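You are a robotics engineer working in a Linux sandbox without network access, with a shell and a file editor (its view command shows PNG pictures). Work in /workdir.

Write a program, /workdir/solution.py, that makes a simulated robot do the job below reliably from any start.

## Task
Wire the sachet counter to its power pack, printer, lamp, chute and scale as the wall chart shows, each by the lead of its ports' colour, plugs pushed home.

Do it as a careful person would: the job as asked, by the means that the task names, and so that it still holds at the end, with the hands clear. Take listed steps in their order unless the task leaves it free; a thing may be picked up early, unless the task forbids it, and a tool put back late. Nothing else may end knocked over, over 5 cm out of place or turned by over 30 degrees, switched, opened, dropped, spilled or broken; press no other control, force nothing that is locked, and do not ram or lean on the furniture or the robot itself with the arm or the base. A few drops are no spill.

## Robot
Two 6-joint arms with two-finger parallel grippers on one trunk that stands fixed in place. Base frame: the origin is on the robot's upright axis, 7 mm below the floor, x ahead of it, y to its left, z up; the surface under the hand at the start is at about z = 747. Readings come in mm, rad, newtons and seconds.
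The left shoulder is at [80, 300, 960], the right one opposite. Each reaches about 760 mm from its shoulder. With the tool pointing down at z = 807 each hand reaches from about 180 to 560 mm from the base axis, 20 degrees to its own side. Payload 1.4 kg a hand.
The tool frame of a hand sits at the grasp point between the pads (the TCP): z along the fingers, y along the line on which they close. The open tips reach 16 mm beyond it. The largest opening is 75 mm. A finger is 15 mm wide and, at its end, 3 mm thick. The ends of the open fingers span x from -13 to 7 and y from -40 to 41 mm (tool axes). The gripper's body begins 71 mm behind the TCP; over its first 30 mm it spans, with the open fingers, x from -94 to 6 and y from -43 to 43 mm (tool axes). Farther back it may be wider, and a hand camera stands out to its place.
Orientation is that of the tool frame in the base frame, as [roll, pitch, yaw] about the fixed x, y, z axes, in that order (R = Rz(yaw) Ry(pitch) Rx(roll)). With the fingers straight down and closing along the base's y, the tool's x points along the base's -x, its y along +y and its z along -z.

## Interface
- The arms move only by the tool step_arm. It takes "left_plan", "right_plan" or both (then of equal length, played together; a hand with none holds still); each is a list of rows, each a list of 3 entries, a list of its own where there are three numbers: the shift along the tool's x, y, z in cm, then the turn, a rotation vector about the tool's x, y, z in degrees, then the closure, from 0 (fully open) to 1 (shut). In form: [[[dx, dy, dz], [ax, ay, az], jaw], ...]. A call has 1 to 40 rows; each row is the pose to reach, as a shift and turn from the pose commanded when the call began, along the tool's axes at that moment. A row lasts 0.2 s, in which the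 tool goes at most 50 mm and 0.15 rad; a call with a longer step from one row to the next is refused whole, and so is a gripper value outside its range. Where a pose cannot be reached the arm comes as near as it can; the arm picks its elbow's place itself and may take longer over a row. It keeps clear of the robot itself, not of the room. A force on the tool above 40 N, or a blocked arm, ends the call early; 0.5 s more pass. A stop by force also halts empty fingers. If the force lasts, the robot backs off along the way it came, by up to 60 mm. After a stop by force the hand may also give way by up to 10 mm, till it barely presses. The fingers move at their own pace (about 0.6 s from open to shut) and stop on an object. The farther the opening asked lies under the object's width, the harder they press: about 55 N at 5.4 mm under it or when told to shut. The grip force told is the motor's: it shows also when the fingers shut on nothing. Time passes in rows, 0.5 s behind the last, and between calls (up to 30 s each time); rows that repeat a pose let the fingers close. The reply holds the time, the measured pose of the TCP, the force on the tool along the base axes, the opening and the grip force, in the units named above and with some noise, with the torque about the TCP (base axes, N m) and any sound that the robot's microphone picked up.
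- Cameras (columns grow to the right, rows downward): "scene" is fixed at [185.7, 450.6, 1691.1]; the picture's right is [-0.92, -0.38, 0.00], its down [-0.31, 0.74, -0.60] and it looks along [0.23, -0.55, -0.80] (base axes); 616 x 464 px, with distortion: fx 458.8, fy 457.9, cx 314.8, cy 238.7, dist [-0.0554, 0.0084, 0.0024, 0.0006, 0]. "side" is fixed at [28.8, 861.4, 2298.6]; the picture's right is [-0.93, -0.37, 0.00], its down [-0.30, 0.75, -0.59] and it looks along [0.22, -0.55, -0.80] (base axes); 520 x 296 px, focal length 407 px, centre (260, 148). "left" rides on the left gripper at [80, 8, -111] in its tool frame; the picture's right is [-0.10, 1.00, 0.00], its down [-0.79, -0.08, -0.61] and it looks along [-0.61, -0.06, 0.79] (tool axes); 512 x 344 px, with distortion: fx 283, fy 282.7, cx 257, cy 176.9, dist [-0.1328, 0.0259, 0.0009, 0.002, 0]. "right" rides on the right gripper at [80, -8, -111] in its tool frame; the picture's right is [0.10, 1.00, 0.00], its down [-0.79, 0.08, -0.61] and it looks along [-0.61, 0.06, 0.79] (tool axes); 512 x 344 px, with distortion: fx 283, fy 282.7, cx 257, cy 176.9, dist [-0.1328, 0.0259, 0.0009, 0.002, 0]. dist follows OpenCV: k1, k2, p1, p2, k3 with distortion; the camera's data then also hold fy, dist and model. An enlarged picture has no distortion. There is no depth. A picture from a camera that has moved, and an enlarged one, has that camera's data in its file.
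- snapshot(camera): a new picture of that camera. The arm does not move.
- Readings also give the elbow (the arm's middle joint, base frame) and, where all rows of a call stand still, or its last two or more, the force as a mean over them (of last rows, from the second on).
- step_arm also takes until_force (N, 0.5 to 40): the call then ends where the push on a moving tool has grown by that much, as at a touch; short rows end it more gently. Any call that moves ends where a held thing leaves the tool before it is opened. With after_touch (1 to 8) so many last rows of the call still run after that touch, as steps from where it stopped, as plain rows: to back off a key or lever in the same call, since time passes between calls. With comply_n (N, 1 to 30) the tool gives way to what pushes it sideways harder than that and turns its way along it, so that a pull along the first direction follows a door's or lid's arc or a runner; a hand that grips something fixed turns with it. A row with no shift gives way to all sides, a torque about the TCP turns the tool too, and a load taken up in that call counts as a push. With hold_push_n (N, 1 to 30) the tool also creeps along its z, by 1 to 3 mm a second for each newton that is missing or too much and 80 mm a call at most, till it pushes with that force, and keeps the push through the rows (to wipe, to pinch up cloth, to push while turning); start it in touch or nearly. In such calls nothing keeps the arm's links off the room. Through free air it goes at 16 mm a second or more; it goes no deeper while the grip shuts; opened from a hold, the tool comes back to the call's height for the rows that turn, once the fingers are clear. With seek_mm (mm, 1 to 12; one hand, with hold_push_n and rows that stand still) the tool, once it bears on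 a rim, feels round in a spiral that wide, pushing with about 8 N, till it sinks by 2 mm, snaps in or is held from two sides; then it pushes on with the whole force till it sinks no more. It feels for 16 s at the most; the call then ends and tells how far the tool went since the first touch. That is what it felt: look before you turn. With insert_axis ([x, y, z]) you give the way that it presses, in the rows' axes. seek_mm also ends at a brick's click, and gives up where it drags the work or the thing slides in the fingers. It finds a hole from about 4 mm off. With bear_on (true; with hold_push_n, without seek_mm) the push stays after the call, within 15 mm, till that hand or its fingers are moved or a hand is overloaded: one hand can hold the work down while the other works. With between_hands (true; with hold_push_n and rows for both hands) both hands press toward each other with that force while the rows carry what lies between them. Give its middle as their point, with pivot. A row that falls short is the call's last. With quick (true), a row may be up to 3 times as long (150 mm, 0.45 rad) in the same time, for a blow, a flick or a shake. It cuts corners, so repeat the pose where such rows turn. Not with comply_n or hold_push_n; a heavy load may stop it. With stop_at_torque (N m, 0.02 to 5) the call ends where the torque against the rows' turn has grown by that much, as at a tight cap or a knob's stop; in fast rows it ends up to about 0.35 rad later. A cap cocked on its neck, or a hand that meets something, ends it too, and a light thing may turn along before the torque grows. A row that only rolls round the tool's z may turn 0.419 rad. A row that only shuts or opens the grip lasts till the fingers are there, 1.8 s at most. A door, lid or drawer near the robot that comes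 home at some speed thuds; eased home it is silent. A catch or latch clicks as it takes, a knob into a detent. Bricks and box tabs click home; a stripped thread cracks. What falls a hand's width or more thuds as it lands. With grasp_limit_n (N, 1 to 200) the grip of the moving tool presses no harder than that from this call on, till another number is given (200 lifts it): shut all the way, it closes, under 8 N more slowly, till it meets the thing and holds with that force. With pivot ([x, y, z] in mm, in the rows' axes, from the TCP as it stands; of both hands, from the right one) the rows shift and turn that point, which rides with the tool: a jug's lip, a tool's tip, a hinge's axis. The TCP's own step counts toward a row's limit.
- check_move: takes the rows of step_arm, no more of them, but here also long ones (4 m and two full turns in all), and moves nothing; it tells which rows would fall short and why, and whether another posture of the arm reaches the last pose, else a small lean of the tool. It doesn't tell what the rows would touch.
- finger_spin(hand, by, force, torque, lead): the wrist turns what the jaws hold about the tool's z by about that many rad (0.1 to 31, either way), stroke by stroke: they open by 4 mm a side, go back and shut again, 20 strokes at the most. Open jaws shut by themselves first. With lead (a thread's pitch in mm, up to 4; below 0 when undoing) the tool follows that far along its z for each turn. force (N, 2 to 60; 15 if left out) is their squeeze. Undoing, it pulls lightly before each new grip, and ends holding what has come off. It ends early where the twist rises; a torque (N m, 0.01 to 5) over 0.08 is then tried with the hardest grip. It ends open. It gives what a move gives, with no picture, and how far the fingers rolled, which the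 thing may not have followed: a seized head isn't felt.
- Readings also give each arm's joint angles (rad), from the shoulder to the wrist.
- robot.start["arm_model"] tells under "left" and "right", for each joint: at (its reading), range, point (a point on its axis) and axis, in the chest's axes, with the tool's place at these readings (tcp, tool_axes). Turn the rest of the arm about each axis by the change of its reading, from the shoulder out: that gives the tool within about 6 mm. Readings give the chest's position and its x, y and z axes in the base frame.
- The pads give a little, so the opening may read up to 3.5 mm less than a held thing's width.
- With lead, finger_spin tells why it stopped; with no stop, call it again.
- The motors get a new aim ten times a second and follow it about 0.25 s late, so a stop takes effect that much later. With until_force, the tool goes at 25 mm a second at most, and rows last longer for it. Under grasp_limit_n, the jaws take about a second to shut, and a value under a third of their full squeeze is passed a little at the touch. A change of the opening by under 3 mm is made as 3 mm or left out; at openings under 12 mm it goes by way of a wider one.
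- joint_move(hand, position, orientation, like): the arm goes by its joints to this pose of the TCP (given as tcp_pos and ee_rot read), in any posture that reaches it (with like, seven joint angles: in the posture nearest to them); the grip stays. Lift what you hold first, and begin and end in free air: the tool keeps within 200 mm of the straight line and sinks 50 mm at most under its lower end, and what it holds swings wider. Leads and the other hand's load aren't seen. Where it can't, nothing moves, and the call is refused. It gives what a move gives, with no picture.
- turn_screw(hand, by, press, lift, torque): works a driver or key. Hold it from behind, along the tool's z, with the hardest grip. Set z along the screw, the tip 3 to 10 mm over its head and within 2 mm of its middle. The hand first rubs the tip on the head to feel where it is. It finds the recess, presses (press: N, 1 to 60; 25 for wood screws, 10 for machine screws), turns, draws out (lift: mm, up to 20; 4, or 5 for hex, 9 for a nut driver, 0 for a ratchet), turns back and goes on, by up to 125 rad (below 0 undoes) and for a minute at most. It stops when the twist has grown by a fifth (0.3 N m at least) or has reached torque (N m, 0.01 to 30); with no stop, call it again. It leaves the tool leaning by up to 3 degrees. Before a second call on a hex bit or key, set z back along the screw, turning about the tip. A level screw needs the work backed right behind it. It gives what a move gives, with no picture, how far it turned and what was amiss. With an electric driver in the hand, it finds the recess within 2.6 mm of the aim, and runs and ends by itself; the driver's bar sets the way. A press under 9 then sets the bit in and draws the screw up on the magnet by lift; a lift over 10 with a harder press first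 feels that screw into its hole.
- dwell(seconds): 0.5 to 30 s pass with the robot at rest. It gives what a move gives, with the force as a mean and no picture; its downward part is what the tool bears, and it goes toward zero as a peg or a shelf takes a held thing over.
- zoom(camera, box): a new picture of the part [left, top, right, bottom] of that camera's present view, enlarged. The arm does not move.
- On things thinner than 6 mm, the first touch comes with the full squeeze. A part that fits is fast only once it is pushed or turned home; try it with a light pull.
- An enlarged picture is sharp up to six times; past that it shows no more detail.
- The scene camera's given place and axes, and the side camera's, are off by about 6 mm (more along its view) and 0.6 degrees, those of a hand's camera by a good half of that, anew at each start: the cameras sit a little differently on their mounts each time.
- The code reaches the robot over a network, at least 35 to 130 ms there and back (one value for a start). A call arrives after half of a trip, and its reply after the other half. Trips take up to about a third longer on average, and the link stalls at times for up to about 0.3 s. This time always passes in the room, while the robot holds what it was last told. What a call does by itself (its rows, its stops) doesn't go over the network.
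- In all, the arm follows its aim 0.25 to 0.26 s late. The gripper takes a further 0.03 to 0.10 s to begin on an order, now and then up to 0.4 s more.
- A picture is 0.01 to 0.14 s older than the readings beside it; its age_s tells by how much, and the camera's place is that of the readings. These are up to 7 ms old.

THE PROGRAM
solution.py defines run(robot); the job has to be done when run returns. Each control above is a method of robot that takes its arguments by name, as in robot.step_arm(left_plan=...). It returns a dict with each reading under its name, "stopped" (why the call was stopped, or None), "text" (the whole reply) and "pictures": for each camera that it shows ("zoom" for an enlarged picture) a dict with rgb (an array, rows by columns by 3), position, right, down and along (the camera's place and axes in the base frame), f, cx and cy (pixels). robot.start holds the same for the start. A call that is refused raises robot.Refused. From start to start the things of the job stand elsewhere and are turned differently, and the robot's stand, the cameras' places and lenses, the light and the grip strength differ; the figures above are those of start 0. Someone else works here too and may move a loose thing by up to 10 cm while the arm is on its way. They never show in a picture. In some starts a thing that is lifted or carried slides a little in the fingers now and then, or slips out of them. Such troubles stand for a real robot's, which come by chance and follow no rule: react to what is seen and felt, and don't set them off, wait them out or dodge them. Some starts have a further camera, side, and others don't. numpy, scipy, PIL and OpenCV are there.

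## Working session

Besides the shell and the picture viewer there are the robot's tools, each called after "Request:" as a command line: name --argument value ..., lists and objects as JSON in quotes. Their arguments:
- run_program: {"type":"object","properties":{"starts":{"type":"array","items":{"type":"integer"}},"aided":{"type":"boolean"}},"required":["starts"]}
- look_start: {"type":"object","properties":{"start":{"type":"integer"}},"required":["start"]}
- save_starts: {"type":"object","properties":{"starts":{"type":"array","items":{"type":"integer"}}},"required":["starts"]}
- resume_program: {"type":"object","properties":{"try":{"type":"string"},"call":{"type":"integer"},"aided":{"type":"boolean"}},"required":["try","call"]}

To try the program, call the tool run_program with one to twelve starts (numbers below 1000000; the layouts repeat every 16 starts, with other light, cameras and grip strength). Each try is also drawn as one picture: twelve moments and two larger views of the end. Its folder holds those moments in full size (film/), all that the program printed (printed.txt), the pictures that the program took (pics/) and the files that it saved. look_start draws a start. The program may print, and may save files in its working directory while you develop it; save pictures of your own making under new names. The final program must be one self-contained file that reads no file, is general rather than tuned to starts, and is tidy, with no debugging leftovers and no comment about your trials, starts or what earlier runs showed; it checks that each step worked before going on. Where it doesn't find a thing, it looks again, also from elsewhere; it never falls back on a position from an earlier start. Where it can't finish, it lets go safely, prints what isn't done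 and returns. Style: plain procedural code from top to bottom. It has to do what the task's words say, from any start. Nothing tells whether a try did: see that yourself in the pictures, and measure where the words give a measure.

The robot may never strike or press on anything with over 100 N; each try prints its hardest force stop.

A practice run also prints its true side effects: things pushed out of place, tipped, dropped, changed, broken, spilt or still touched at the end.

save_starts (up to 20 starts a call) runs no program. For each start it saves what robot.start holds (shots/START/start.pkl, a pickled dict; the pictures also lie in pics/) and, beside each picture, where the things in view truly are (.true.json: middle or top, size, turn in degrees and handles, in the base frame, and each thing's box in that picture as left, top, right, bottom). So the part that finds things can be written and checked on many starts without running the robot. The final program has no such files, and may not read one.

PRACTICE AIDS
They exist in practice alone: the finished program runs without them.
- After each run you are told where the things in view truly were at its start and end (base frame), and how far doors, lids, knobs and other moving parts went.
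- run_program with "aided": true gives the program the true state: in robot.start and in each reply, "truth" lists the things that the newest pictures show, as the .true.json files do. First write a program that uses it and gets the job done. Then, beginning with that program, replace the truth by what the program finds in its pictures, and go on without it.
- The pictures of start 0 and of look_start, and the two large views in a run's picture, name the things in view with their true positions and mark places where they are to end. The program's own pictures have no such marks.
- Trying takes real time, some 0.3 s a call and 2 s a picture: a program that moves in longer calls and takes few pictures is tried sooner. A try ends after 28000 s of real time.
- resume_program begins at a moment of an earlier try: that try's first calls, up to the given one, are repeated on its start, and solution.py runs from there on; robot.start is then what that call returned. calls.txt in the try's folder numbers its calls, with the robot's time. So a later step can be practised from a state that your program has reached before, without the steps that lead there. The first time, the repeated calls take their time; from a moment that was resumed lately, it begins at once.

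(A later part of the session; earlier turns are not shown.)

```bash
cd /workdir && cat src/f_plan.py
```

```text
# ---------------------------------------------------------------- choosing the next move

def survey(first):
    """Pictures of the whole table, from both hands in turn and from other places each time."""
    views = []
    for hand in sorted(SIDE, key=lambda hand: hand != first):
        make_way_for(hand)
        y = 200 * SIDE[hand] - 10 + 35 * np.sin(2.4 * S["surveys"])
        near = [tool(0, pitch, [x, y, 195]) for pitch in (-12, 0, 15) for x in range(-280, -150, 10)]
        near = [T for T in near if apply(bench_in_base(S["cal"]) @ T, camera_mount(hand)[:3, 3])[0] > TRUNK_FRONT + 10]
        far = [tool(0, pitch, [-160, y, 195]) for pitch in (0, 10, 20)]
        for poses in (far, near) if hand == first else (near, far):
            travel(hand, best_pose(hand, poses))
            if S["opening"][hand] and set_fingers(hand, 0.0) > EMPTY:
                raise Trouble("a lead hangs in the %s hand" % hand)
            views += [look(hand, box) for box in ((0, 0, 300, 202), (212, 0, 512, 202))]
    S["surveys"] += 1
    return views


def on_table(places):
    return np.c_[places, np.full(len(places), TABLE + 5)]


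def loose_ends(colour, layers, clouds):
    """The ends of a lead that are still to be plugged in. Adds the lead's hidden parts to its cloud."""
    ports = sorted((port for port in range(10) if COLOURS[port % 5] == colour), key=lambda port: port_place(port)[1])
    free = [port for port in ports if port not in S["plugged"]]
    if not free or len(clouds[colour]) < 30:
        return []
    seen = [next((near for near in S["sighted"] if np.linalg.norm(near[:2, 3] - plug[:2, 3]) < 10), plug)
            for plug in find_plugs(layers, clouds, colour)[:4]]
    middle, readings = clouds[colour][len(clouds[colour]) // 2, :2], []
    for plugs in itertools.combinations(seen, min(len(seen), len(free))):
        known = [plug[:2, 3] for plug in plugs] + [cord_start(port)[:2] for port in ports if port not in free]
        readings.append((list(plugs), trace(clouds[colour], *(known or [trace(clouds[colour], middle)[-1]]))))
    plugs, line = max(readings, key=lambda reading: min(STEP * len(reading[1]), 0.7 * LEAD))
    hidden = max(0.0, LEAD - STEP * len(line) - BODY * (2 - len(free))) * len(known[:1])
    lines = [line, line[::-1]] if plugs else [line[::-1], line]
    ends = [{"colour": colour, "plug": plug, "line": line, "hidden": hidden * (plug is None)}
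            for plug, line, _ in zip(plugs + [None, None], lines, free)]
    for end, port in zip(sorted(ends, key=lambda end: end["line"][0, 1]), free):
        end["port"] = port
    outlines = [apply(plug, solid)[:, :2] for plug in plugs for solid in plug_solids(colour)]
    clouds[colour] = np.concatenate([clouds[colour], *map(on_table, [line] + outlines)])
    return ends


def inside(places):
    """How far places are from the table's edges."""
    return np.min([to_edge(places), places[..., 0] - MAP_CORNER[0], places[..., 1] - MAP_CORNER[1]], axis=0)


def openness(places):
    """How far places are from the table's edges and from under the robot's trunk."""
    ahead = apply(bench_in_base(S["cal"]), on_table(places))[:, 0] - TRUNK_FRONT - 30
    return np.min([inside(places), ahead, places[:, 1] - MAP_CORNER[1] - 50], axis=0)


def plan_spots():
    """A grid of places and headings for laying a plug down, and how surely each hand can take it there."""
    grid = np.stack(np.meshgrid(np.arange(-230.0, -35, 20), np.arange(-460.0, 401, 25), np.arange(-180.0, 180, 20), indexing="ij"), -1)
    S["spots"], S["handy"] = grid.reshape(-1, 3), {}
    for hand in SIDE:
        able = [room_at(hand, lying(*spot) @ plugging_grip(), 29.0) > 6 for spot in S["spots"]]
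        surely = uniform_filter(np.reshape(able, grid.shape[:3]) * 1.0, 3, mode=["nearest", "nearest", "wrap"]).ravel()
        S["handy"][hand] = NearestNDInterpolator(S["spots"], surely * (1 + np.array(able)) / 2)


def direction(headings):
    return np.c_[np.cos(np.radians(headings)), np.sin(np.radians(headings))]


def dragged(line, held, plugged, shifts, turns):
    """How a lead lies when its point number held is shifted and turned in each of these ways, and once it is let go.

    The lead is a chain of springy links that rubs on the table; points are complex numbers here.
    """
    nodes, shifts, turns = line @ [1, 1j], shifts @ [[1], [1j]], np.radians(turns)[:, None]
    order, links = np.arange(len(nodes)), np.diff(nodes)
    chain, bends = np.tri(len(nodes), len(links), -1), np.diff(np.eye(len(links) + 2)[2:], axis=0)
    springs = SPRING * bends.T * np.where(order[:-2], 1, 50) @ bends
    friction = np.select([order < 2, order >= len(nodes) - 2], [PLUG_DRAG, 1e4 if plugged else PLUG_DRAG], 1)
    start = np.r_[line[0], np.unwrap(np.angle(links))]
    state, now, speed, lies = start + 0 * turns, nodes + 0 * turns, 0 * turns, {}
    for share in np.arange(1, 29) / 20:
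        gripped = np.isin(order - held, (0, 1)) & (share <= 1)
        weight = 1e4 * gripped + friction * (np.abs(order - held) / 36 if share <= 1 else 1) / (speed + 0.6)
        miss = gripped * (now - nodes[held] - share * shifts - (nodes - nodes[held]) * np.exp(1j * share * turns))
        J = np.dstack([np.ones(now.shape), np.full(now.shape, 1j), 1j * chain * np.diff(now)[:, None]])
        weighted = J.conj().transpose(0, 2, 1) * weight[:, None]
        pull = (weighted @ miss[..., None]).real + ((state - SET * start) @ springs)[..., None]
        step = np.linalg.solve((weighted @ J).real + springs, pull)[..., 0]
        state = state - step / np.maximum(1, np.abs(step[:, 2:]).max(1, keepdims=True) / 0.3)
        after = state[:, :2] @ [[1], [1j]] + np.abs(links) * np.exp(1j * state[:, 2:]) @ chain.T
        now, speed = after, np.abs(after - now)
        lies["held" if share <= 1 else "let go"] = np.dstack([now.real, now.imag])
    return lies["held"], lies["let go"]


def bends_of(lines):
    return wrap(np.diff(bearing(np.diff(lines, axis=-2))))


def hazard(lines, port):
    """What speaks against these lies of a lead: near the table's edge or the devices, out of reach, kinked or curled."""
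    bends = bends_of(lines)
    curl = bends.sum(1) * np.sign(port_place(port)[1] - port_place((port + 5) % 10)[1])
    one, other = np.triu_indices(lines.shape[1], 7)
    apart = np.linalg.norm(lines[:, one] - lines[:, other], axis=2).min(1, initial=50)
    return (3 * np.maximum(0, 45 - inside(lines[:, [0, -1]])).sum(1) + np.maximum(0, 25 - inside(lines).min(1))
            + 0.5 * np.maximum(0, 50 - openness(lines[:, -1])) + 0.2 * np.maximum(0, lines[..., 0].max(1) + 40)
            + 0.3 * np.maximum(0, np.abs(bends).max(1) - 25) + 0.2 * np.maximum(0, np.abs(curl - 75) - 125) + 0.8 * (50 - apart))


def carry(end, behind, thing, places, headings):
    """The cost of carrying a lead to these places, and the spots where its plug then comes to lie.

    Sharp bends stay in the cord and may twist a flat plug onto its edge.
    """
    line, tether, turns = end["line"][::3], tether_of(end["colour"], behind), wrap(headings - heading_of(thing))
    cost = (np.linalg.norm(places - thing[:2, 3], axis=1) / 100) ** 2 + np.abs(turns) * behind / 1000
    if tether:
        cost += 1000 * (np.linalg.norm(places - tether[0][:2], axis=1) > tether[1])
    if len(line) < 5:
        return cost, np.c_[places, headings]
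    bent, lines = dragged(line, round((behind - end["hidden"]) / 3 / STEP), bool(tether), places - thing[:2, 3], turns)
    kinks = np.maximum(0, np.abs(bends_of(bent)) - np.maximum(20, np.abs(bends_of(line)))).sum(1)
    cost += kinks * (0.4 if is_flat(end["colour"]) else 0.15)
    headings = bearing(lines[:, 0] - lines[:, 1])
    cost += np.maximum(0, hazard(lines, end["port"]) - hazard(line[None], end["port"]) / 2)
    return cost, np.c_[lines[:, 0] + end["hidden"] * direction(headings), headings]


def detour(colour, places):
    """How far places lie to the left or right of both ports of a lead."""
    right, left = sorted(port_place(port)[1] for port in range(10) if COLOURS[port % 5] == colour)
    return np.maximum(places[:, 1] - left, right - places[:, 1])


def crossings(end, layers, clouds):
    """For each lead that lies over this one, how far behind the plug it does so."""
    along = np.arange(0, max(1, STEP * (len(end["line"]) - 1) - HANG / 2 * len(ports_of(end["colour"]))))
    line = np.array([np.interp(along, STEP * np.arange(len(end["line"])), part) for part in end["line"].T]).T
    shown, over = sample(layers[end["colour"]], line - MAP_CORNER), {}
    for other in COLOURS:
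        if other != end["colour"] and len(clouds[other]):
            apart, nearest = cKDTree(clouds[other][:, :2]).query(line)
            hanging = (clouds[other][nearest, 2] > TABLE + 12) | (len(ports_of(other)) == 2)
            under = (apart < 3) & (hanging | (shown < 0.4 * np.median(shown)))
            if under.any():
                over[other] = along[under] + end["hidden"]
    return over


def beyond(start, places, points):
    """How far the straight ways from start to these places go past a cloud of points."""
    first = np.full(90, np.inf)
    for spread in (-3, 0, 3):
        np.minimum.at(first, np.int32((bearing(points - start) + spread) % 360 // 4) % 90, np.linalg.norm(points - start, axis=1))
    return np.linalg.norm(places - start, axis=1) - first[np.int32(bearing(places - start) % 360 // 4) % 90]


def tangle_cost(end, behind, start, places, clouds):
    """What speaks against carrying a lead that lies under others: it lifts them, or hooks round them."""
    cost = np.zeros(len(places))
    for other, along in end["over"].items():
        finished, points = len(ports_of(other)) == 2, clouds[other][:, :2]
        cost += max(0, 130 - np.abs(along - behind).min()) * (0.1 if finished else 0.2)
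        cost += 3 * max(0, 60 - to_edge(points).min()) * (not ports_of(other))
        if along.max() > behind:
            for outside, weight in ((-np.inf, 6), (25, 30), (75, 120)) if finished else ((-np.inf, 35),):
                cost += weight * np.clip(beyond(start, places, points[detour(end["colour"], points) > outside]) / 50, 0, 1)
    return cost


def tried_cost(colour, kind, places):
    earlier = [place for other, done, place in S["tried"] if (other, done) == (colour, kind)]
    return 14 * np.exp(-(cdist(places, np.reshape(earlier, (-1, 2))) / 35) ** 2).sum(1)


def plug_moves(end, clouds):
    """The ways to plug this end in as it lies."""
    colour, plug, goal, moves = end["colour"], end["plug"], cord_start(end["port"])[None, :2], []
    way = min(60, carry(end, 0, plug, goal, np.zeros(1))[0][0]) + tangle_cost(end, 0, plug[:2, 3], goal, clouds)[0]
    for (rank, hand), skew in itertools.product(enumerate(hands_for(end["port"])), SKEWS):
        grip = plugging_grip(skew)
        free = free_room(colour, plug, 0, grip, clouds)
        room = min(room_at(hand, above(plug @ grip, height), opening_for(colour, 0, grip)) for height in (0, LIFT / 2, LIFT))
        if room > 5 and free > 2.5:
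            cost = way + 150 * (end["port"] in S["on edge"]) + 2 * rank + 0.25 * abs(skew) + 0.5 * max(0, 14 - room) + max(0, 7 - free)
            cost += tried_cost(colour, "plug", [plug[:2, 3]])[0]
            moves.append(dict(end, hand=hand, thing=plug, behind=0, grip=grip, skew=skew, target=None, cost=cost))
    return moves


def steep_grips(end, clouds):
    """The ways to take this end from above, by its plug or by its cord: for each hand and turn, the best."""
    colour, line = end["colour"], end["line"]
    things = [(0, end["plug"])] + [(STEP * k + end["hidden"], cord_at(clouds[colour], line[k], bearing(line[k - 2] - line[k + 2])))
                                   for k in range(9, len(line) - 14, 3)]
    for behind, thing in things:
        if thing is None or openness(thing[None, :2, 3])[0] < (-25 if to_edge(thing[:2, 3]) > 12 else np.inf):
            continue
        opening, best = opening_for(colour, behind), {}
        around = dict(clouds, own=on_table(line[np.abs(STEP * np.arange(len(line)) + end["hidden"] - behind) > 60]))
        for flip, (pitch, roll) in itertools.product((0, 180), TILTS[:4] if end["port"] in S["on edge"] else TILTS):
            along = -10 * np.sin(np.radians(pitch)) * (-1 if flip else 1)
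            grip = shifted(grip_pose(pitch, along, roll, flip, CORD if behind else RADIUS, opening), y=roll / (7 if behind else 22))
            free = free_room(colour, thing, behind, grip, around)
            for hand in SIDE if free > 2.5 else []:
                room = min(room_at(hand, above(thing @ grip, height), opening) for height in (0, LIFT))
                cost = 0.1 * abs(pitch) + 0.2 * abs(roll) + 0.5 * max(0, 16 - room) + max(0, 7 - free)
                cost += tried_cost(colour, "take", [thing[:2, 3]])[0]
                if behind:
                    cost += 6 + 0.04 * behind + 0.9 * abs(roll) + 0.8 * max(0, pitch - 20)
                    cost += 0.2 * max(0, behind + HANG + 40 - LEAD) * len(ports_of(colour)) + 60 * (end["port"] in S["on edge"])
                if room > 4 and cost < best.get((hand, flip), {"cost": np.inf})["cost"]:
                    best[hand, flip] = dict(end, hand=hand, thing=thing, behind=behind, grip=grip, cost=cost)
        if best:
            yield list(best.values())


def spot_costs(end, clouds, spots):
    """How badly each spot suits this end's plug."""
    colour, places, ahead = end["colour"], spots[:, :2], direction(spots[:, 2])
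    others = cKDTree(np.concatenate([clouds[other][:, :2] for other in clouds if other != colour]))
    clear = np.min([others.query(places + along * ahead)[0] + bonus for along, bonus in ((-40, 10), (-15, 0), (5, 0), (25, 5))], axis=0)
    cost = 30 * (1 - np.max([S["handy"][hand](spots) for hand in hands_for(end["port"])], axis=0))
    cost += np.maximum(0, 36 - clear) + np.maximum(0, 40 - openness(places)) + np.maximum(0, places[:, 0] + 70)
    for other in COLOURS:
        if len(ports_of(other)) == 2:
            outside = detour(colour, clouds[other])
            cost += 40 * (detour(colour, places) > outside[outside > 75].min(initial=np.inf) - 20)
    return cost + tried_cost(colour, "lay", places) + 0.02 * np.linalg.norm(places - cord_start(end["port"])[:2], axis=1)


def tipping_side(end):
    """The way to roll a plug that stands on its edge: with the curl of a plugged lead, else each way in turn."""
    tether = tether_of(end["colour"])
    if not tether:
        return (-1) ** (S["surveys"] // 2)
    return 1 if bends_of(end["line"][::3]).sum() < 60 * np.sign(tether[0][1] - port_place(end["port"])[1]) else -1


def shift_moves(end, clouds, limit):
    """The ways to lay this end down elsewhere that cost less than limit. A rough guess picks those worth working out."""
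    headings, line, suits, moves = S["spots"][:, 2], end["line"], spot_costs(end, clouds, S["spots"]), []
    for grips in steep_grips(end, clouds):
        behind, thing = grips[0]["behind"], grips[0]["thing"]
        tipping = tipping_side(end) if end["port"] in S["on edge"] and not behind else 0
        tip = pose(turn("x", TIP * tipping), [0, 0, 9 * abs(tipping)])
        places = S["spots"][:, :2] - behind * direction(headings)
        base = 12 + np.maximum(0, 20 - openness(places)) + 1000 * (np.abs(wrap(headings - heading_of(thing))) > 120)
        base += np.maximum(tangle_cost(end, behind, thing[:2, 3], places, clouds),
                           tangle_cost(end, behind, line[0], cord_start(end["port"])[None, :2], clouds))
        if tipping:
            astray = np.abs(wrap(bearing(line[-1] - places) - headings - 80 * tipping))
            base += 2 * np.maximum(0, astray - 35) if ports_of(end["colour"]) else 40
        to_plug = line[0] - places
        trailing = np.abs(wrap(headings - bearing(to_plug))) + np.maximum(0, behind - end["hidden"] + 30 - np.linalg.norm(to_plug, axis=1))
        rough = base + suits + max(0, behind - 35) * trailing / 400 + 0.08 * np.linalg.norm(places - thing[:2, 3], axis=1)
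        picks = [pick for pick in np.argsort(rough)[:500] if min(move["cost"] for move in grips) + rough[pick] < limit + 25]
        if not picks:
            continue
        cost, landed = carry(end, behind, thing, places[picks], headings[picks])
        cost += base[picks] + spot_costs(end, clouds, landed)
        for move, best in itertools.product(grips, np.argsort(cost)):
            target = lying(*places[picks[best]], headings[picks[best]], CORD if behind else RADIUS) @ tip
            if (move["cost"] + cost[best] < limit
                    and all(room_at(move["hand"], above(target @ move["grip"], height), 29.0) > 12 for height in (0, LIFT))
                    and free_room(end["colour"], target, behind, move["grip"], clouds) > 0):
                limit = move["cost"] + cost[best]
                moves.append(dict(move, target=target, landed=landed[best], tipping=tipping, cost=limit))
    return moves


def next_move(ends, layers, clouds):
    """The best move. Leads on top come first, and those near the devices, as the others will hang over them."""
    best = {"cost": np.inf}
    seated = [apply(seat(port), solid) for port in S["plugged"] for solid in plug_solids(COLOURS[port % 5])[:2]]
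    clouds = dict(clouds, seated=np.concatenate(seated + [np.zeros((0, 3))]))
    for end in ends:
        end["over"], out = crossings(end, layers, clouds), -end["line"][:, 0].mean()
        end["depth"] = 0.7 * out + 0.2 * min(out, 110) + 40 * sum(not ports_of(other) for other in end["over"])
    for end in ends:
        begun = ports_of(end["colour"]) or any(colour == end["colour"] for colour, _, _ in S["tried"][-1:])
        waiting = 80 + end["depth"] - min(other["depth"] for other in ends if not ports_of(other["colour"]) or other is end)
        end["turn"] = (0 if begun else waiting) + 20 * (end["port"] < 5 and not ports_of(end["colour"]))
        end["turn"] += 10 * max(0, sum(colour == end["colour"] for colour, _, _ in S["tried"]) - 36)
    for end in sorted(ends, key=lambda end: end["turn"]):
        moves = plug_moves(end, clouds) if end["plug"] is not None else []
        limit = min([best["cost"] - end["turn"]] + [move["cost"] for move in moves])
        if limit > 12:
            moves += shift_moves(end, clouds, limit)
        dev_print("  end", end["colour"], end["port"], end["line"][0].round(), end["plug"] is not None, round(end["hidden"]), {c: (int(a.min()), int(a.max())) for c, a in end["over"].items()}, round(end["turn"]), [(m["hand"][0], m["behind"], m["target"] is None, round(m["cost"])) for m in moves[-2:]])  # DEV
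        best = min([best] + [dict(move, cost=move["cost"] + end["turn"]) for move in moves], key=lambda move: move["cost"])
    return best if "hand" in best else None


# ---------------------------------------------------------------- the job

def do_next_move():
    """Looks the table over and makes the move that helps most. A try that fails is remembered twice."""
    views = survey(min(SIDE, key=is_parked))
    if "spots" not in S:
        find_edge(views)
        plan_spots()
    layers, clouds = make_map(views)
    ends = [end for colour in COLOURS for end in loose_ends(colour, layers, clouds)]
    move = next_move(ends, layers, clouds)
    dev_move(views, clouds, ends, move)  # DEV
    S["idle"] = 0 if move else S["idle"] + 1
    if move is None:
        raise Trouble("no lead can be taken as it lies")
    make_way_for(move["hand"])
    if move["target"] is None:
        S["tried"] += [(move["colour"], "plug", move["thing"][:2, 3])] * 2
        plug_in(move["hand"], move["port"], take_plug(move))
    else:
        S["tried"] += [(move["colour"], "lay", move["landed"][:2])]
        S["tried"] += [(move["colour"], "take", move["thing"][:2, 3])] * 2
        shift_lead(move, clouds)
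    S["tried"].pop()


def attempt(step, *arguments):
    """Runs a step. If it fails, says why and brings the hands back to a safe state."""
    try:
        return step(*arguments)
    except (*SETBACKS, S["robot"].Refused) as trouble:
        print("Setback:", trouble)
        dev_print("TROUBLE", trouble, "" if isinstance(trouble, Trouble) else "BUG " + __import__("traceback").format_exc())  # DEV
        for hand in SIDE:
            let_go(hand)
    return None


def wire_up():
    """Makes moves till all plugs are in or nothing more helps. Then looks at them all, and gives those that are home."""
    for _ in range(MOVES - S["surveys"]):
        while S["suspect"]:
            attempt(check_port, S["suspect"].pop())
        if len(S["plugged"]) == 10 or S["idle"] == 5:
            break
        attempt(do_next_move)
    return [port for port in sorted(S["plugged"], key=lambda port: port_place(port)[1]) if attempt(check_port, port)]


def run(robot):
    home = []
    try:
        get_ready(robot)
        for _ in range(3):
            home = wire_up()
            if len(home) == 10 and not S["suspect"]:
                break
        for hand in SIDE:
            S["opening"][hand] = OPEN
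            attempt(park, hand)
    except (*SETBACKS, robot.Refused) as trouble:
        print("Giving up:", trouble)
    for port in sorted(set(range(10)) - set(home)):
        print("Not done: the %s plug is not seen home in the %s." % (COLOURS[port % 5], DEVICES[port - 5] if port > 4 else "counter"))
    print("%d of 10 plugs are home." % len(home))
    dev_end(home)  # DEV
```

```bash
cd /workdir && B=0 SC=0.85 python3 mp.py 066_start6002:1500-1720; ls runs/066_start6002; grep -n "  end" runs/066_start6002/log* 2>/dev/null | tail -12; cat mp.py; cat off.py; cat res.sh
```

```text
calls.txt
dbg
film
film.png
lens.pkl
log.txt
pics
printed.txt
replies.pkl
shots.pkl
solution.py
1047:[1761.2|1427]   end yellow 2 [-281.  123.] True 0 {} 100 []
1105:[1858.4|1505]   end yellow 7 [-220. -268.] True 0 {} 80 [('r', 0, True, 48), ('r', 75.0, False, 46)]
1106:[1858.4|1505]   end yellow 2 [-280.  123.] True 0 {} 100 [('r', 0, False, 19)]
1121:[1907.3|1543]   end yellow 7 [-227. -253.] True 0 {} 0 [('r', 0, False, 40), ('l', 0, False, 27)]
1122:[1907.3|1543]   end yellow 2 [-133.   43.] True 0 {} 20 [('l', 0, True, 9), ('l', 0, True, 9)]
1150:[1973.4|1596]   end yellow 7 [-230. -257.] True 0 {} 0 [('l', 0, False, 40), ('r', 0, False, 38)]
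1165:[2022.1|1636]   end yellow 7 [-215. -221.] True 0 {} 0 [('r', 0, False, 39)]
1182:[2073.6|1676]   end yellow 7 [-152.    7.] True 0 {} 0 []
1185:[2094.6|1699]   end yellow 7 [-152.    8.] True 0 {} 0 []
1189:[2115.7|1722]   end yellow 7 [-150.    8.] True 0 {} 0 []
1193:[2136.3|1745]   end yellow 7 [-152.    6.] True 0 {} 0 []
1196:[2157.2|1768]   end yellow 7 [-149.   12.] True 0 {} 0 []
# mp.py run:n,n,...  -> maps (photo + clouds), cropped
import sys,cv2,numpy as np,glob,os
if os.path.exists('v/m.png'): os.remove('v/m.png')
ims=[]; both=os.environ.get('B','1')=='1'; sc=float(os.environ.get('SC','0.8'))
for a in sys.argv[1:]:
    r,ns=a.split(':'); fs=sorted(glob.glob(f'runs/{r}/dbg/*_map.jpg')); ids=[int(os.path.basename(f)[:4]) for f in fs]
    pick=[]
    for part in ns.split(','):
        if '-' in part: lo,hi=map(int,part.split('-')); pick+=[i for i,n in enumerate(ids) if lo<=n<=hi]
        else: pick.append(int(np.argmin(np.abs(np.array(ids)-int(part)))))
    for i in pick:
        im=cv2.imread(fs[i]); A,B=im[:,130:1010].copy(),im[:,1210:2090]
        cv2.putText(A,'%s:%d'%(r.split('start')[1],ids[i]),(4,300),0,0.7,(0,255,255),2)
        ims+=[A,B] if both else [A]
while len(ims)%2: ims.append(ims[0]*0)
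cv2.imwrite('v/m.png',cv2.resize(np.vstack([np.hstack(ims[i:i+2]) for i in range(0,len(ims),2)]),None,fx=sc,fy=sc,interpolation=cv2.INTER_AREA))
# offline helpers
import glob,pickle,sys,os
os.environ["OMP_NUM_THREADS"]=os.environ["OPENBLAS_NUM_THREADS"]="1"
os.system("rm -f /workdir/v/m.png")
for f in sorted(glob.glob('/workdir/src/[a-g]_*.py'))+['/workdir/src/dev.py']: exec(open(f).read())
from mont import mont
QUIET=[False]
def dev_print(*a):
    if not QUIET[0]: print(*[round(float(x),2) if isinstance(x,(float,np.floating)) else x for x in a])
def dev_save(*a): pass
def unp(path):
    L=[]
    with open(path,'rb') as f:
        try:
            while True: L.append(pickle.load(f))
        except EOFError: pass
    return L
def shots(folder):
    L=unp(f'/workdir/runs/{folder}/shots.pkl'); files=sorted(glob.glob(f'/workdir/runs/{folder}/pics/*_zoom.png'),key=lambda f:int(os.path.basename(f).split('_')[0]))
    return [(*l,f) for l,f in zip(L,files[-len(L):])]
def load(shot):
    n,hand,pic,st,f=shot
    S.clear(); S['caught']=None; S['plugged']=[]; S['sighted']=[]; S['on edge']=set(); S['tipped']=0; S['edge']=np.array([0,0,999.]); S.update(st); pic=dict(pic); pic['rgb']=cv2.imread(f)[:,:,::-1]
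    v=make_view(hand,pic); v['n']=n; v['file']=f
    return v
#!/bin/bash
# res.sh folder n moves "python statements": build a solution that resumes
cat src/[a-f]_*.py src/dev.py > solution.py
cat >> solution.py <<F
def run(robot):
    dev_resume(robot, "$1", $2)
    $4
    for _ in range($3):
        if len(S["plugged"]) < 10: attempt(do_next_move)
    dev_end([])
F
```

View /workdir/v/m.png

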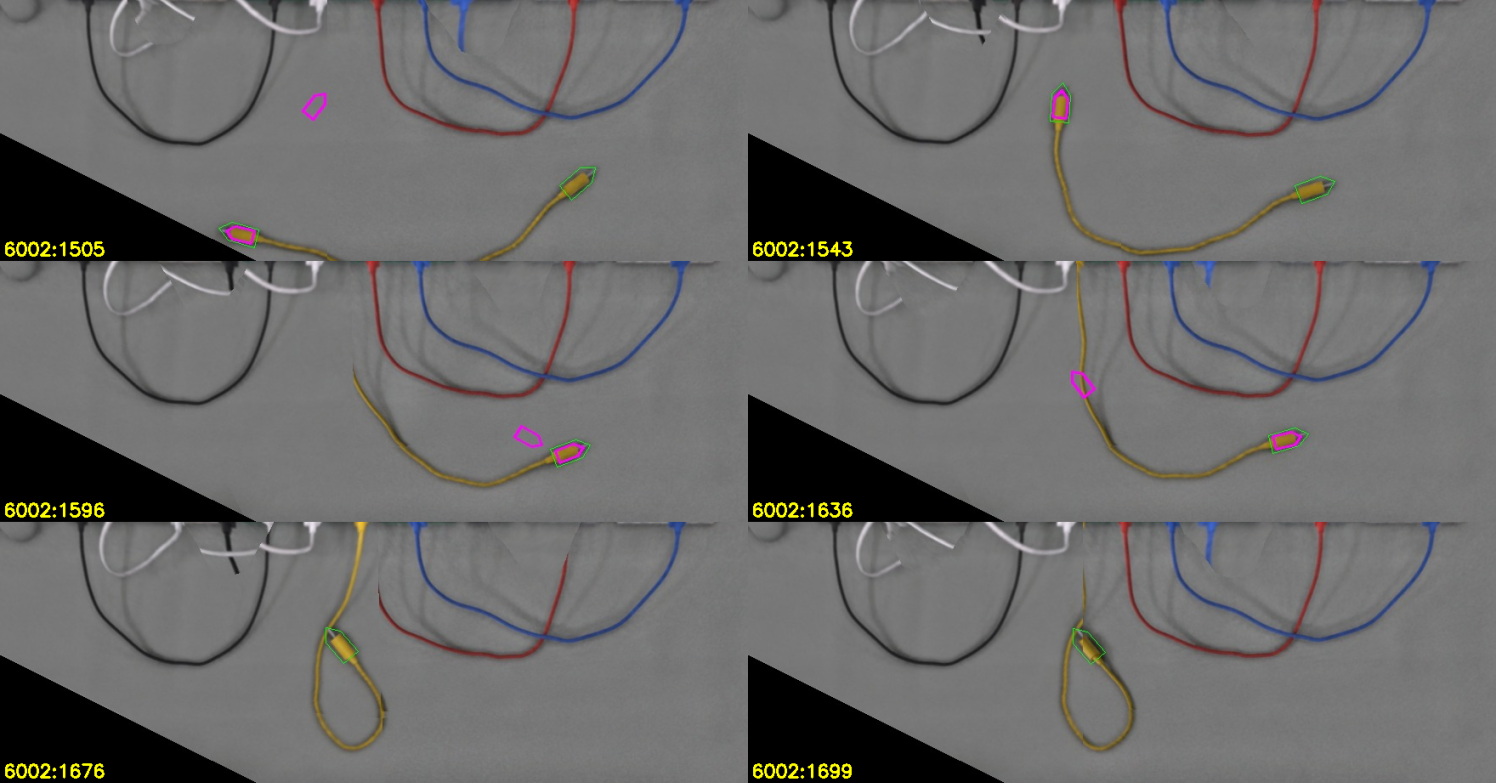

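```bash
cd /workdir && cat src/dev.py; cat t80.py | head -40
```

```text
import pickle, time, os
np.set_printoptions(precision=2, suppress=True, linewidth=200, legacy="1.25")
DEV = {"n": 0, "log": None}
def dev_print(*a):
    if DEV["log"] is None: DEV["log"] = open("log.txt", "a")
    print("[%s|%d]" % (S["reply"].get("t"), DEV["n"]), *[round(float(x), 2) if isinstance(x, (float, np.floating)) else x for x in a], file=DEV["log"], flush=True)
def dev_state():
    return {k: v for k, v in S.items() if k not in ("robot", "lens", "map")}
def dev_reply(r):
    DEV["n"] += 1
    extra = [l for l in r["text"].split("\n") if not l.startswith(("left_", "right_", "t:", "chest", "left joints", "right joints", "stops so far", "hardest"))]
    if extra: dev_print("   >>", extra)
    with open("replies.pkl", "ab") as f: pickle.dump((DEV["n"], dict(S["aim"]), {k: v for k, v in r.items() if k not in ("pictures", "text")}), f)
def dev_picture(hand, picture):
    DEV["n"] += 1
    if not os.path.exists("lens.pkl"): pickle.dump(S["lens"], open("lens.pkl", "wb"))
    st = dev_state(); st["reply"] = {k: v for k, v in S["reply"].items() if k not in ("pictures", "text")}
    with open("shots.pkl", "ab") as f: pickle.dump((DEV["n"], hand, {k: v for k, v in picture.items() if k != "rgb"}, st), f)
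def dev_truth(colour, near=None):
    ts = [t for t in S["reply"].get("truth") or [] if t["name"] == colour + " plug"]
    out = []
    for t in ts:
        heading = t["yaw"] + 90 - np.degrees(S["cal"][0])
        p = apply(inv(bench_in_base(S["cal"])), t["centre"]) - (PIN[colour] - BOOT) / 2 * np.array([np.cos(np.radians(heading)), np.sin(np.radians(heading)), 0])
        out.append(np.r_[p, wrap(heading), t["tilt"]])
    if near is not None and out: return min(out, key=lambda o: np.linalg.norm(o[:2] - near[:2]))
    return out
def dev_save(name, rgb):
    os.makedirs("dbg", exist_ok=True)
    cv2.imwrite("dbg/%04d_%s.jpg" % (DEV["n"], name), np.clip(rgb, 0, 255).astype(np.uint8)[:, :, ::-1], [cv2.IMWRITE_JPEG_QUALITY, 92])
def dev_map_image(views, clouds, plugs=(), lines=(), marks=()):
    grid = map_grid(); a = np.zeros(grid.shape); best = np.zeros(grid.shape[:2])
    for view in views:
        shade, ground, seen, _ = top_view(view, grid)
        w = np.minimum(cv2.distanceTransform(np.uint8(seen), cv2.DIST_L2, 3), 30) / np.linalg.norm(grid - view["camera"][:3, 3], axis=2) ** 2
        a[w > best] = np.clip(120 * np.exp(shade - ground), 0, 255)[w > best]; best = np.maximum(best, w)
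    b = np.ascontiguousarray(np.full(a.shape, 110.0) * (best > 0)[..., None]); a = np.ascontiguousarray(a)
    px = lambda p: np.round(np.asarray(p)[..., :2] - MAP_CORNER).astype(np.int32)
    for c, rgb in zip(COLOURS, [(0, 0, 0), (255, 255, 255), (255, 220, 0), (255, 0, 0), (0, 60, 255)]):
        for p in px(clouds[c]): b[max(p[1] - 1, 0):p[1] + 1, max(p[0] - 1, 0):p[0] + 1] = rgb
    for line in lines: cv2.polylines(b, [px(line)], False, (0, 255, 255), 1)
    shape = [[-16, 11, 0], [16, 11, 0], [30, 0, 0], [16, -11, 0], [-16, -11, 0]]
    for p in plugs: cv2.polylines(a, [px(apply(p, shape))], True, (0, 255, 0), 1)
    for p in marks: cv2.polylines(a, [px(apply(p, 0.7 * np.array(shape)))], True, (255, 0, 255), 2)
    return [np.ascontiguousarray(i.transpose(1, 0, 2)[::-1, ::-1]).astype(np.uint8) for i in (a, b)]
def dev_resume(robot, folder, n):
    with open("/workdir/runs/%s/shots.pkl" % folder, "rb") as f:
        while True:
            k, hand, pic, st = pickle.load(f)
            if k > n: break
    assert k == n + 1
    S.clear(); S.update(st); S["robot"] = robot; S["reply"] = robot.start; DEV["n"] = n
    if isinstance(S["snapped"], set): S["snapped"] = dict.fromkeys(S["snapped"], 5.0)
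    S["lens"] = pickle.load(open("/workdir/runs/%s/lens.pkl" % folder, "rb"))
def dev_overlay(view, colour, plugs):
    im = view["image"]; im = np.clip(255 * (im / np.percentile(im, 99)) ** 0.7, 0, 255).astype(np.uint8).copy()
    for plug, rgb in zip(plugs, [(0, 255, 0), (255, 0, 255)]):
        for p in project(view, view["camera"], apply(plug, plug_edges(colour, apply(inv(plug), view["camera"][:3, 3])).mean(0))):
            cv2.circle(im, tuple(int(round(x * 16)) for x in p), 16, rgb, -1, cv2.LINE_AA, 4)
    return im[::-1, ::-1].copy()
def dev_fit(views, colour, guess, plug, match):
    dev_print("  fit", colour, gap(inv(guess) @ plug, np.eye(4)) * [57.3, 57.3, 57.3, 1, 1, 1], match)
    dev_save("fit", np.hstack([dev_overlay(v, colour, [plug]) for v in views]))
def dev_scene():
    DEV["n"] += 1
    S["robot"].snapshot(camera="scene")
def dev_check(hand, path, text):
    DEV["n"] += 1
    if "fall short" in text or DEV["n"] < 14: dev_print("   check", text[:200], [int(clearance(hand, q, 17)) for q in path])
def dev_move(views, clouds, ends, move):
    marks = [] if move is None else [move["thing"]] + ([move["target"]] if move["target"] is not None else [])
    if move: dev_print("MOVE", move["hand"], move["colour"], move["port"], "behind", move["behind"], [np.r_[m[:2, 3], heading_of(m)].round() for m in marks], "grip", np.round(move["grip"][:3, 2], 1), round(move["cost"]), "s%d" % move["skew"] if move.get("skew") else "")
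    DEV["map"] = np.hstack(dev_map_image(views, clouds, [e["plug"] for e in ends if e["plug"] is not None], [e["line"] for e in ends], marks + ([lying(*move["landed"])] if move and move["behind"] else [])))
    dev_save("map", DEV["map"])

import builtins
def print(*a, **k):
    first = a[0] if a and isinstance(a[0], str) else ""
    if first == "Setback:": DEV["setbacks"] = DEV.get("setbacks", 0) + 1
    elif not first.startswith("Not done") and "plugs are home" not in first: builtins.print(*a, **k)
def dev_end(home):
    builtins.print("home", len(home), "plugged", len(S["plugged"]), "setbacks", DEV.get("setbacks", 0))
exec(open('off.py').read())
load(shots('050_start4011')[-1]); print(S['cal'][:4])
for hand,ys in (('right',(-100,0,50,100,150,200)),('left',(0,-100,-150,-200,-250))):
  for y in ys:
    out=[]
    for z in (300,400,450,500,550,600):
        b=max((min(30,room_at(hand,tool(h*-SIDE[hand],p,[-120,y,z]),17.))-abs(p-100)/100-h/300,h,p) for h in (0,25,50) for p in (42,60,80,100,120))
        out.append((z,int(b[0]),b[1],b[2]))
    print(hand,y,out)
```

```bash
cd /workdir && cat src/d_see.py
```

```text
# ---------------------------------------------------------------- finding the plugs

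def lying(x, y, heading, radius=RADIUS):
    """The pose of a plug, or of a piece of cord, that lies on the table."""
    return pose(turn("z", np.radians(heading)), [x, y, TABLE + radius])


def heading_of(plug):
    return bearing(plug[:2, 0])


def seat(port):
    """The pose of a plug that is home in this port."""
    return pose(np.eye(3), port_place(port) - [BODY, 0, 0])


def cord_start(port):
    """Where the cord leaves a plug that is home in this port."""
    return port_place(port) - [2 * BODY + BOOT, 0, 0]


def ring(x, half_y, half_z, radius):
    angles = np.radians(np.arange(5, 360, 10))
    c, s = np.cos(angles), np.sin(angles)
    return np.c_[0 * c + x, (half_y - radius) * np.sign(c) + radius * c, (half_z - radius) * np.sign(s) + radius * s]


def plug_solids(colour):
    """The body, the boot and the pin of a plug, each as its rear ring followed by its front ring."""
    half, (thin, thick) = WIDTH[colour] / 2, BOOT_RADII
    section = (half, RADIUS, RADIUS if half == RADIUS else CORNER)
    return [np.r_[ring(-BODY, *section), ring(BODY, *section)],
            np.r_[ring(-BODY - BOOT, thin, thin, thin), ring(-BODY, thick, thick, thick)],
            np.r_[ring(BODY, *PIN_SECTION[colour]), ring(BODY + PIN[colour] - 1, *PIN_SECTION[colour])]]


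def map_grid():
    x, y = np.meshgrid(np.arange(MAP_CORNER[0], -3), np.arange(MAP_CORNER[1], -MAP_CORNER[1]))
    return np.dstack([x, y, 0 * x + TABLE + 5])


def to_edge(points):
    """How far points lie inside the table's slanting front edge."""
    return S["edge"][2] - np.asarray(points)[..., :2] @ S["edge"][:2]


def top_view(view, grid):
    """A view as seen from above: its log ratio to the bare table nearby, what is seen and what is bare."""
    pixels, eye = project(view, view["camera"], grid), view["camera"][:3, 3]
    share = (eye[2] + S["cal"][3] - TRUNK_MIDDLE - TRUNK_HALF) / (eye[2] - grid[0, 0, 2])
    past_trunk = apply(bench_in_base(S["cal"]), eye + max(share, 0.0) * (grid - eye))[..., 0] > TRUNK_FRONT + 5
    seen = (sample(view["free"], pixels) > 0.99) & past_trunk & (to_edge(grid) > 6)
    if seen.sum() < 2000:
        raise Trouble("the %s camera does not see the table" % view["hand"])
    shade = np.log(sample(cv2.GaussianBlur(view["image"], (0, 0), 0.7), pixels) + 4)
    shade = (shade - np.median(shade[seen], axis=0)) * seen[..., None]
    grey = shade.mean(2)
    level = cv2.medianBlur(np.uint8(np.clip(128 + 100 * grey, 0, 255)), 61) / 100 - 1.28
    bare = np.uint8(seen & (np.ptp(cv2.blur(shade, (3, 3)), axis=2) < 0.1) & (np.abs(grey - level) < 0.1) & (level > -0.7))
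    bare = cv2.morphologyEx(cv2.medianBlur(bare, 3), cv2.MORPH_OPEN, disc(4))
    weight = np.float32(bare * (np.abs(grey - level) < 0.06))
    ground = cv2.GaussianBlur(shade * weight[..., None], (0, 0), 14) / (cv2.GaussianBlur(weight, (0, 0), 14) + 1e-4)[..., None]
    return shade, ground, seen, bare


def find_edge(views):
    """Fits a line to where the bare table ends at the front left."""
    grid = map_grid()
    _, _, seen, bare = (np.sum(part, axis=0) for part in zip(*[top_view(view, grid) for view in views]))
    left, lines = (grid[..., 1] > 2 * PORT_PITCH) & (seen > 0), []
    for angle in np.radians(np.arange(0, 60, 0.5)):
        normal = np.array([-np.cos(angle), np.sin(angle)])
        votes = np.bincount(np.int32(grid[left][:, :2] @ normal), bare[left] / seen[left] - 0.5)
        step = np.correlate(np.pad(votes, 25), np.repeat([1, -1], 25))
        lines.append((step.max(), *normal, np.argmax(step)))
    S["edge"] = np.array(max(lines)[1:])
    dev_print("edge", max(lines))  # DEV


def raised(points, eye, colour):
    """Moves points of the top view up their lines of sight, to where a plugged cord hangs."""
    ports = [port_place(port)[:2] for port in ports_of(colour)]
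    true = points
    for _ in range(3 * bool(ports)):
        out = np.clip((cdist(true[:, :2], ports).min(1) - 2 * BODY - BOOT) / HANG, 0, 1)
        true = points + (eye - points) * (-points[:, 2] * (1 - out) ** 3 * (1 + 3 * out) / (eye[2] - points[:, 2]))[:, None]
    return true


def solid_parts(mask, sure):
    """The patches of a mask that hold enough sure points."""
    labels = cv2.connectedComponents(np.uint8(mask))[1]
    return mask & (np.bincount(labels.ravel(), sure.ravel())[labels] > 30)


def map_sheet(view, grid):
    """How much each point of a top view looks like each lead, where the leads are, and how well it is seen."""
    shade, ground, seen, _ = top_view(view, grid)
    seated = [apply(seat(port), solid) for port in S["plugged"] for solid in plug_solids(COLOURS[port % 5])[:2]]
    weights = (grid[..., 0] > WEIGHTS[0]) & (grid[..., 1] > port_place(5)[1] + WEIGHTS[1])
    loose = seen & ~weights & (sample(cover(view, view["camera"], seated, 3), project(view, view["camera"], grid)) == 0)
    grey = shade.mean(2)
    dark = cv2.morphologyEx(np.where(seen, grey, -3), cv2.MORPH_CLOSE, disc(14)) - grey
    ridge, light = (grey - cv2.morphologyEx(np.where(seen, grey, 3), cv2.MORPH_OPEN, disc(size)) for size in (4, 16))
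    r, g, b = rgb = np.moveaxis(shade - ground, -1, 0)
    layers = {"black": np.minimum(-rgb.max(0), dark + 0.1), "white": np.minimum(rgb.min(0), light) + np.minimum(0.6 * ridge, 0.09),
              "yellow": np.minimum(r, g) - b, "red": r - np.maximum(g, b), "blue": b - (r + 2 * g) / 3}
    redder = layers["red"] > layers["yellow"]
    layers.update(red=layers["red"] * redder, yellow=layers["yellow"] * ~redder)
    layers = {colour: np.float32(layer / CONTRAST[colour] * loose) for colour, layer in layers.items()}
    masks = {colour: (layer > np.maximum(0.4, 0.5 * cv2.dilate(layer, disc(3)))) & (grid[..., 0] < -9) for colour, layer in layers.items()}
    masks["black"] &= layers["black"] > 0.7
    masks["white"] &= (ridge > 0.08) | (layers["white"] > 0.75)
    masks = {colour: solid_parts(mask, layers[colour] > (1.0 if colour == "black" else 0.45)) for colour, mask in masks.items()}
    inner = np.minimum(cv2.distanceTransform(np.uint8(seen), cv2.DIST_L2, 3), 30)
    return layers, masks, inner / np.linalg.norm(grid - view["camera"][:3, 3], axis=2) ** 2


def make_map(views):
    """For each colour, how much each square mm of the table looks like that lead, and the lead's points."""
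    grid, layers, clouds = map_grid(), {}, {}
    sheets, masks, worths = zip(*[map_sheet(view, grid) for view in views])
    best = np.max(worths, axis=0)
    for colour in COLOURS:
        layers[colour] = np.max([sheet[colour] * (worth == best) for sheet, worth in zip(sheets, worths)], axis=0)
        points = np.concatenate([raised(grid[mask[colour] & (worth > 0.8 * best)], view["camera"][:3, 3], colour)
                                 for view, mask, worth in zip(views, masks, worths)])
        clouds[colour] = np.unique(np.round(points / 2) * 2, axis=0)
    return layers, clouds


def trace(cloud, start, end=None):
    """The middle line of a lead in steps of STEP mm, from start to end, or as far as it is seen."""
    points = np.r_[[start], np.unique(cloud[:, :2], axis=0), [start if end is None else end]]
    spans = cdist(points, points)
    cost, before = dijkstra(np.where(spans < 200, 0.1 + spans + spans ** 2 / 3, 0), indices=0, return_predecessors=True)
    before, followed = np.maximum(before, 0), np.zeros(len(points))
    for point in np.argsort(cost):
        span = spans[point, before[point]]
        followed[point] = followed[before[point]] + min(span, 10 - span)
    chain = [np.argmax(followed) if end is None else len(points) - 1]
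    while chain[0]:
        chain.insert(0, before[chain[0]])
    near = np.exp(-(spans[chain] / 6) ** 2)
    line = near @ points / near.sum(1, keepdims=True)
    run = np.r_[0, np.cumsum(np.linalg.norm(np.diff(line, axis=0), axis=1))]
    return np.array([np.interp(np.arange(0, run[-1] + 1, STEP), run, part) for part in line.T]).T


def cord_at(cloud, place, heading):
    """The pose of the piece of cord nearest to place that points about along heading, or None."""
    for _ in range(3):
        points = cloud[np.linalg.norm(cloud[:, :2] - place, axis=1) < 12, :2]
        if len(points) < 8:
            return None
        place = points.mean(0)
    spreads, axes = np.linalg.eigh(np.cov(points.T))
    if spreads[0] > 2.6 ** 2 or spreads[1] < 5.5 ** 2:
        return None
    return lying(*place, heading + wrap(2 * (bearing(axes[:, 1]) - heading)) / 2, CORD)


def plug_pattern(colour, heading):
    """Weights that add up to 1 over a plug with its cord and bare table around it. A pin may pass for white."""
    x, y = np.meshgrid(np.arange(-40, 41), np.arange(-40, 41))
    along, across, _ = np.moveaxis(np.dstack([x, y, 0 * x]) @ turn("z", np.radians(heading)), -1, 0)
    distance = box_distance(along, across, BODY, WIDTH[colour] / 2, 1)
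    clear = (np.abs(along) > BODY + (11 if colour == "white" else 4)) & (np.abs(along) < BODY + 24)
    body = np.clip(-distance - 0.5, 0, 1)
    around = np.clip(3 - np.abs(distance - 4), 0, 1) * ((along > -BODY) | (np.abs(across) > 6))
    cord = np.clip(2.5 - np.abs(across), 0, 1) * clear * (along < 0)
    ahead = (np.abs(across) < 9) * clear * (along > 0)
    return np.float32(0.8 * body / body.sum() + 0.2 * cord / cord.sum() - 0.6 * around / around.sum() - 0.7 * ahead / ahead.sum())


def find_plugs(layers, clouds, colour):
    """The plugs of this colour on the map, the clearest first."""
    layer = np.pad(layers[colour], 52)
    bulk, found = cv2.blur(layer, (11, 11)), []
    patterns = [plug_pattern(colour, heading) for heading in range(0, 360, 5)]
    for _ in range(10):
        row, column = np.unravel_index(np.argmax(bulk), bulk.shape)
        if bulk[row, column] < 0.5:
            break
        part = layer[row - 50:row + 51, column - 50:column + 51] / bulk[row, column]
        part = np.clip(3 * part - (1.5 if colour == "black" else 1.0), 0, 1)
        scores = np.array([cv2.matchTemplate(part, pattern, cv2.TM_CCORR) for pattern in patterns])
        step, dy, dx = np.unravel_index(np.argmax(scores), scores.shape)
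        found.append((scores.max(), lying(*(np.array([column + dx, row + dy]) - 62 + MAP_CORNER), 5 * step)))
        cv2.circle(bulk, (int(column), int(row)), 14, 0, -1)
    plugs = []
    for score, plug in sorted(found, key=lambda entry: -entry[0]):
        if all(np.linalg.norm(plug[:2, 3] - other[:2, 3]) > 16 for other in plugs) and score > 0.5: dev_print("  plug", colour, plug[:2, 3], round(heading_of(plug)), score)  # DEV
        on_lead = np.sum(cdist(clouds[colour][:, :2], [plug[:2, 3]]) < 16) > 30
        if score > (0.71 if on_lead else 0.85) and all(np.linalg.norm(plug[:2, 3] - other[:2, 3]) > 26 for other in plugs):
            plugs.append(plug)
    return plugs


def plug_edges(colour, eye):
    """The edges of a plug that show from eye (in the plug's frame), as short pieces."""
    pieces, solids = [], plug_solids(colour)
    solids[0] *= 1 - ROUNDING * is_flat(colour) * eye[0] ** 2 / (eye @ eye)
    for part, solid in enumerate(solids):
        rear, front = np.split(solid, 2)
        facing = np.sum(np.cross(np.roll(rear, -1, 0) - rear, front - rear) * (eye - rear), axis=1) > 0
        lines = [np.stack([rear, np.roll(rear, -1, 0)], 1)[facing | (eye[0] < rear[0, 0])],
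                 np.stack([front, np.roll(front, -1, 0)], 1)[facing | (eye[0] > front[0, 0])],
                 np.stack([rear, front], 1)[facing != np.roll(facing, 1)]]
        for a, b in np.concatenate(lines):
            points = np.linspace(a, b, 2 + int(np.linalg.norm(b - a) / 1.5))
            pieces += [(part, *pair) for pair in zip(points, points[1:])]
    parts, starts, ends = map(np.array, zip(*pieces))
    rays = starts[:, None] + np.arange(1, 45)[:, None] * eye / np.linalg.norm(eye)
    inside = box_distance(rays[..., 1], rays[..., 2], WIDTH[colour] / 2, RADIUS, RADIUS) < 0
    shown = (parts == 0) | ~(inside & (np.abs(rays[..., 0]) < BODY)).any(1)
    return np.stack([starts, ends])[:, shown]


def edge_field(image):
    """The strength and the doubled direction of the edges in a picture, whatever their contrast."""
    dy, dx = np.gradient(cv2.GaussianBlur(np.log(image + 15), (0, 0), 1.6), axis=(0, 1))
    energy = (dx * dx + dy * dy).sum(2)
    scale = cv2.GaussianBlur(energy, (0, 0), 4) + 4 * np.median(energy) + 1e-5
    return np.dstack([(dx * dx - dy * dy).sum(2), 2 * (dx * dy).sum(2)]) / scale[..., None]


def fit_plug(view, colour, guess, spread):
    """Fits the plug's edges to a view, and tells how well they match.

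    spread is how far off the guess may be: roll, pitch and yaw in degrees, then x, y and z,
    all along the plug's own axes.
    """
    spread = np.r_[np.radians(spread[:3]), spread[3:]]
    field, random = edge_field(view["image"]), np.random.default_rng(0)
    samples, plug = 1.3 * random.normal(size=(3000, 6)), guess
    for blur in (0.9, 0.7, 0.5, 0.4, 0.3, 0.2, 0.2, 0.12, 0.12):
        turns = Rotation.from_rotvec(samples[:, :3] * spread[:3]).as_matrix()
        eye = apply(inv(plug), view["camera"][:3, 3])
        edges = plug_edges(colour, eye)[:, None] @ turns.transpose(0, 2, 1) + (samples[:, 3:] * spread[3:])[:, None]
        starts, ends = project(view, inv(guess) @ view["camera"], edges)
        sigma = blur * view["f"] / np.linalg.norm(eye)
        found = sample(cv2.GaussianBlur(field, (0, 0), sigma), (starts + ends) / 2) * np.hypot(1, sigma / 1.5)
        u, v = np.moveaxis(ends - starts, -1, 0)
        length = np.hypot(u, v) + 1e-6
        match = (((v * v - u * u) * found[..., 0] - 2 * u * v * found[..., 1]) / length).sum(1) / length.sum(1)
        order = np.argsort((samples ** 2).sum(1) / 2 - 30 * match)
        best = samples[order[:40]]
        plug = guess @ nudge(np.eye(4), best[0] * spread)
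        samples = np.r_[best, np.repeat(best, 25, 0) + random.normal(size=(1000, 40)) @ (best - best.mean(0)) / 10]
    dev_fit([view], colour, guess, plug, match[order[0]])  # DEV
    return plug, match[order[0]]
```

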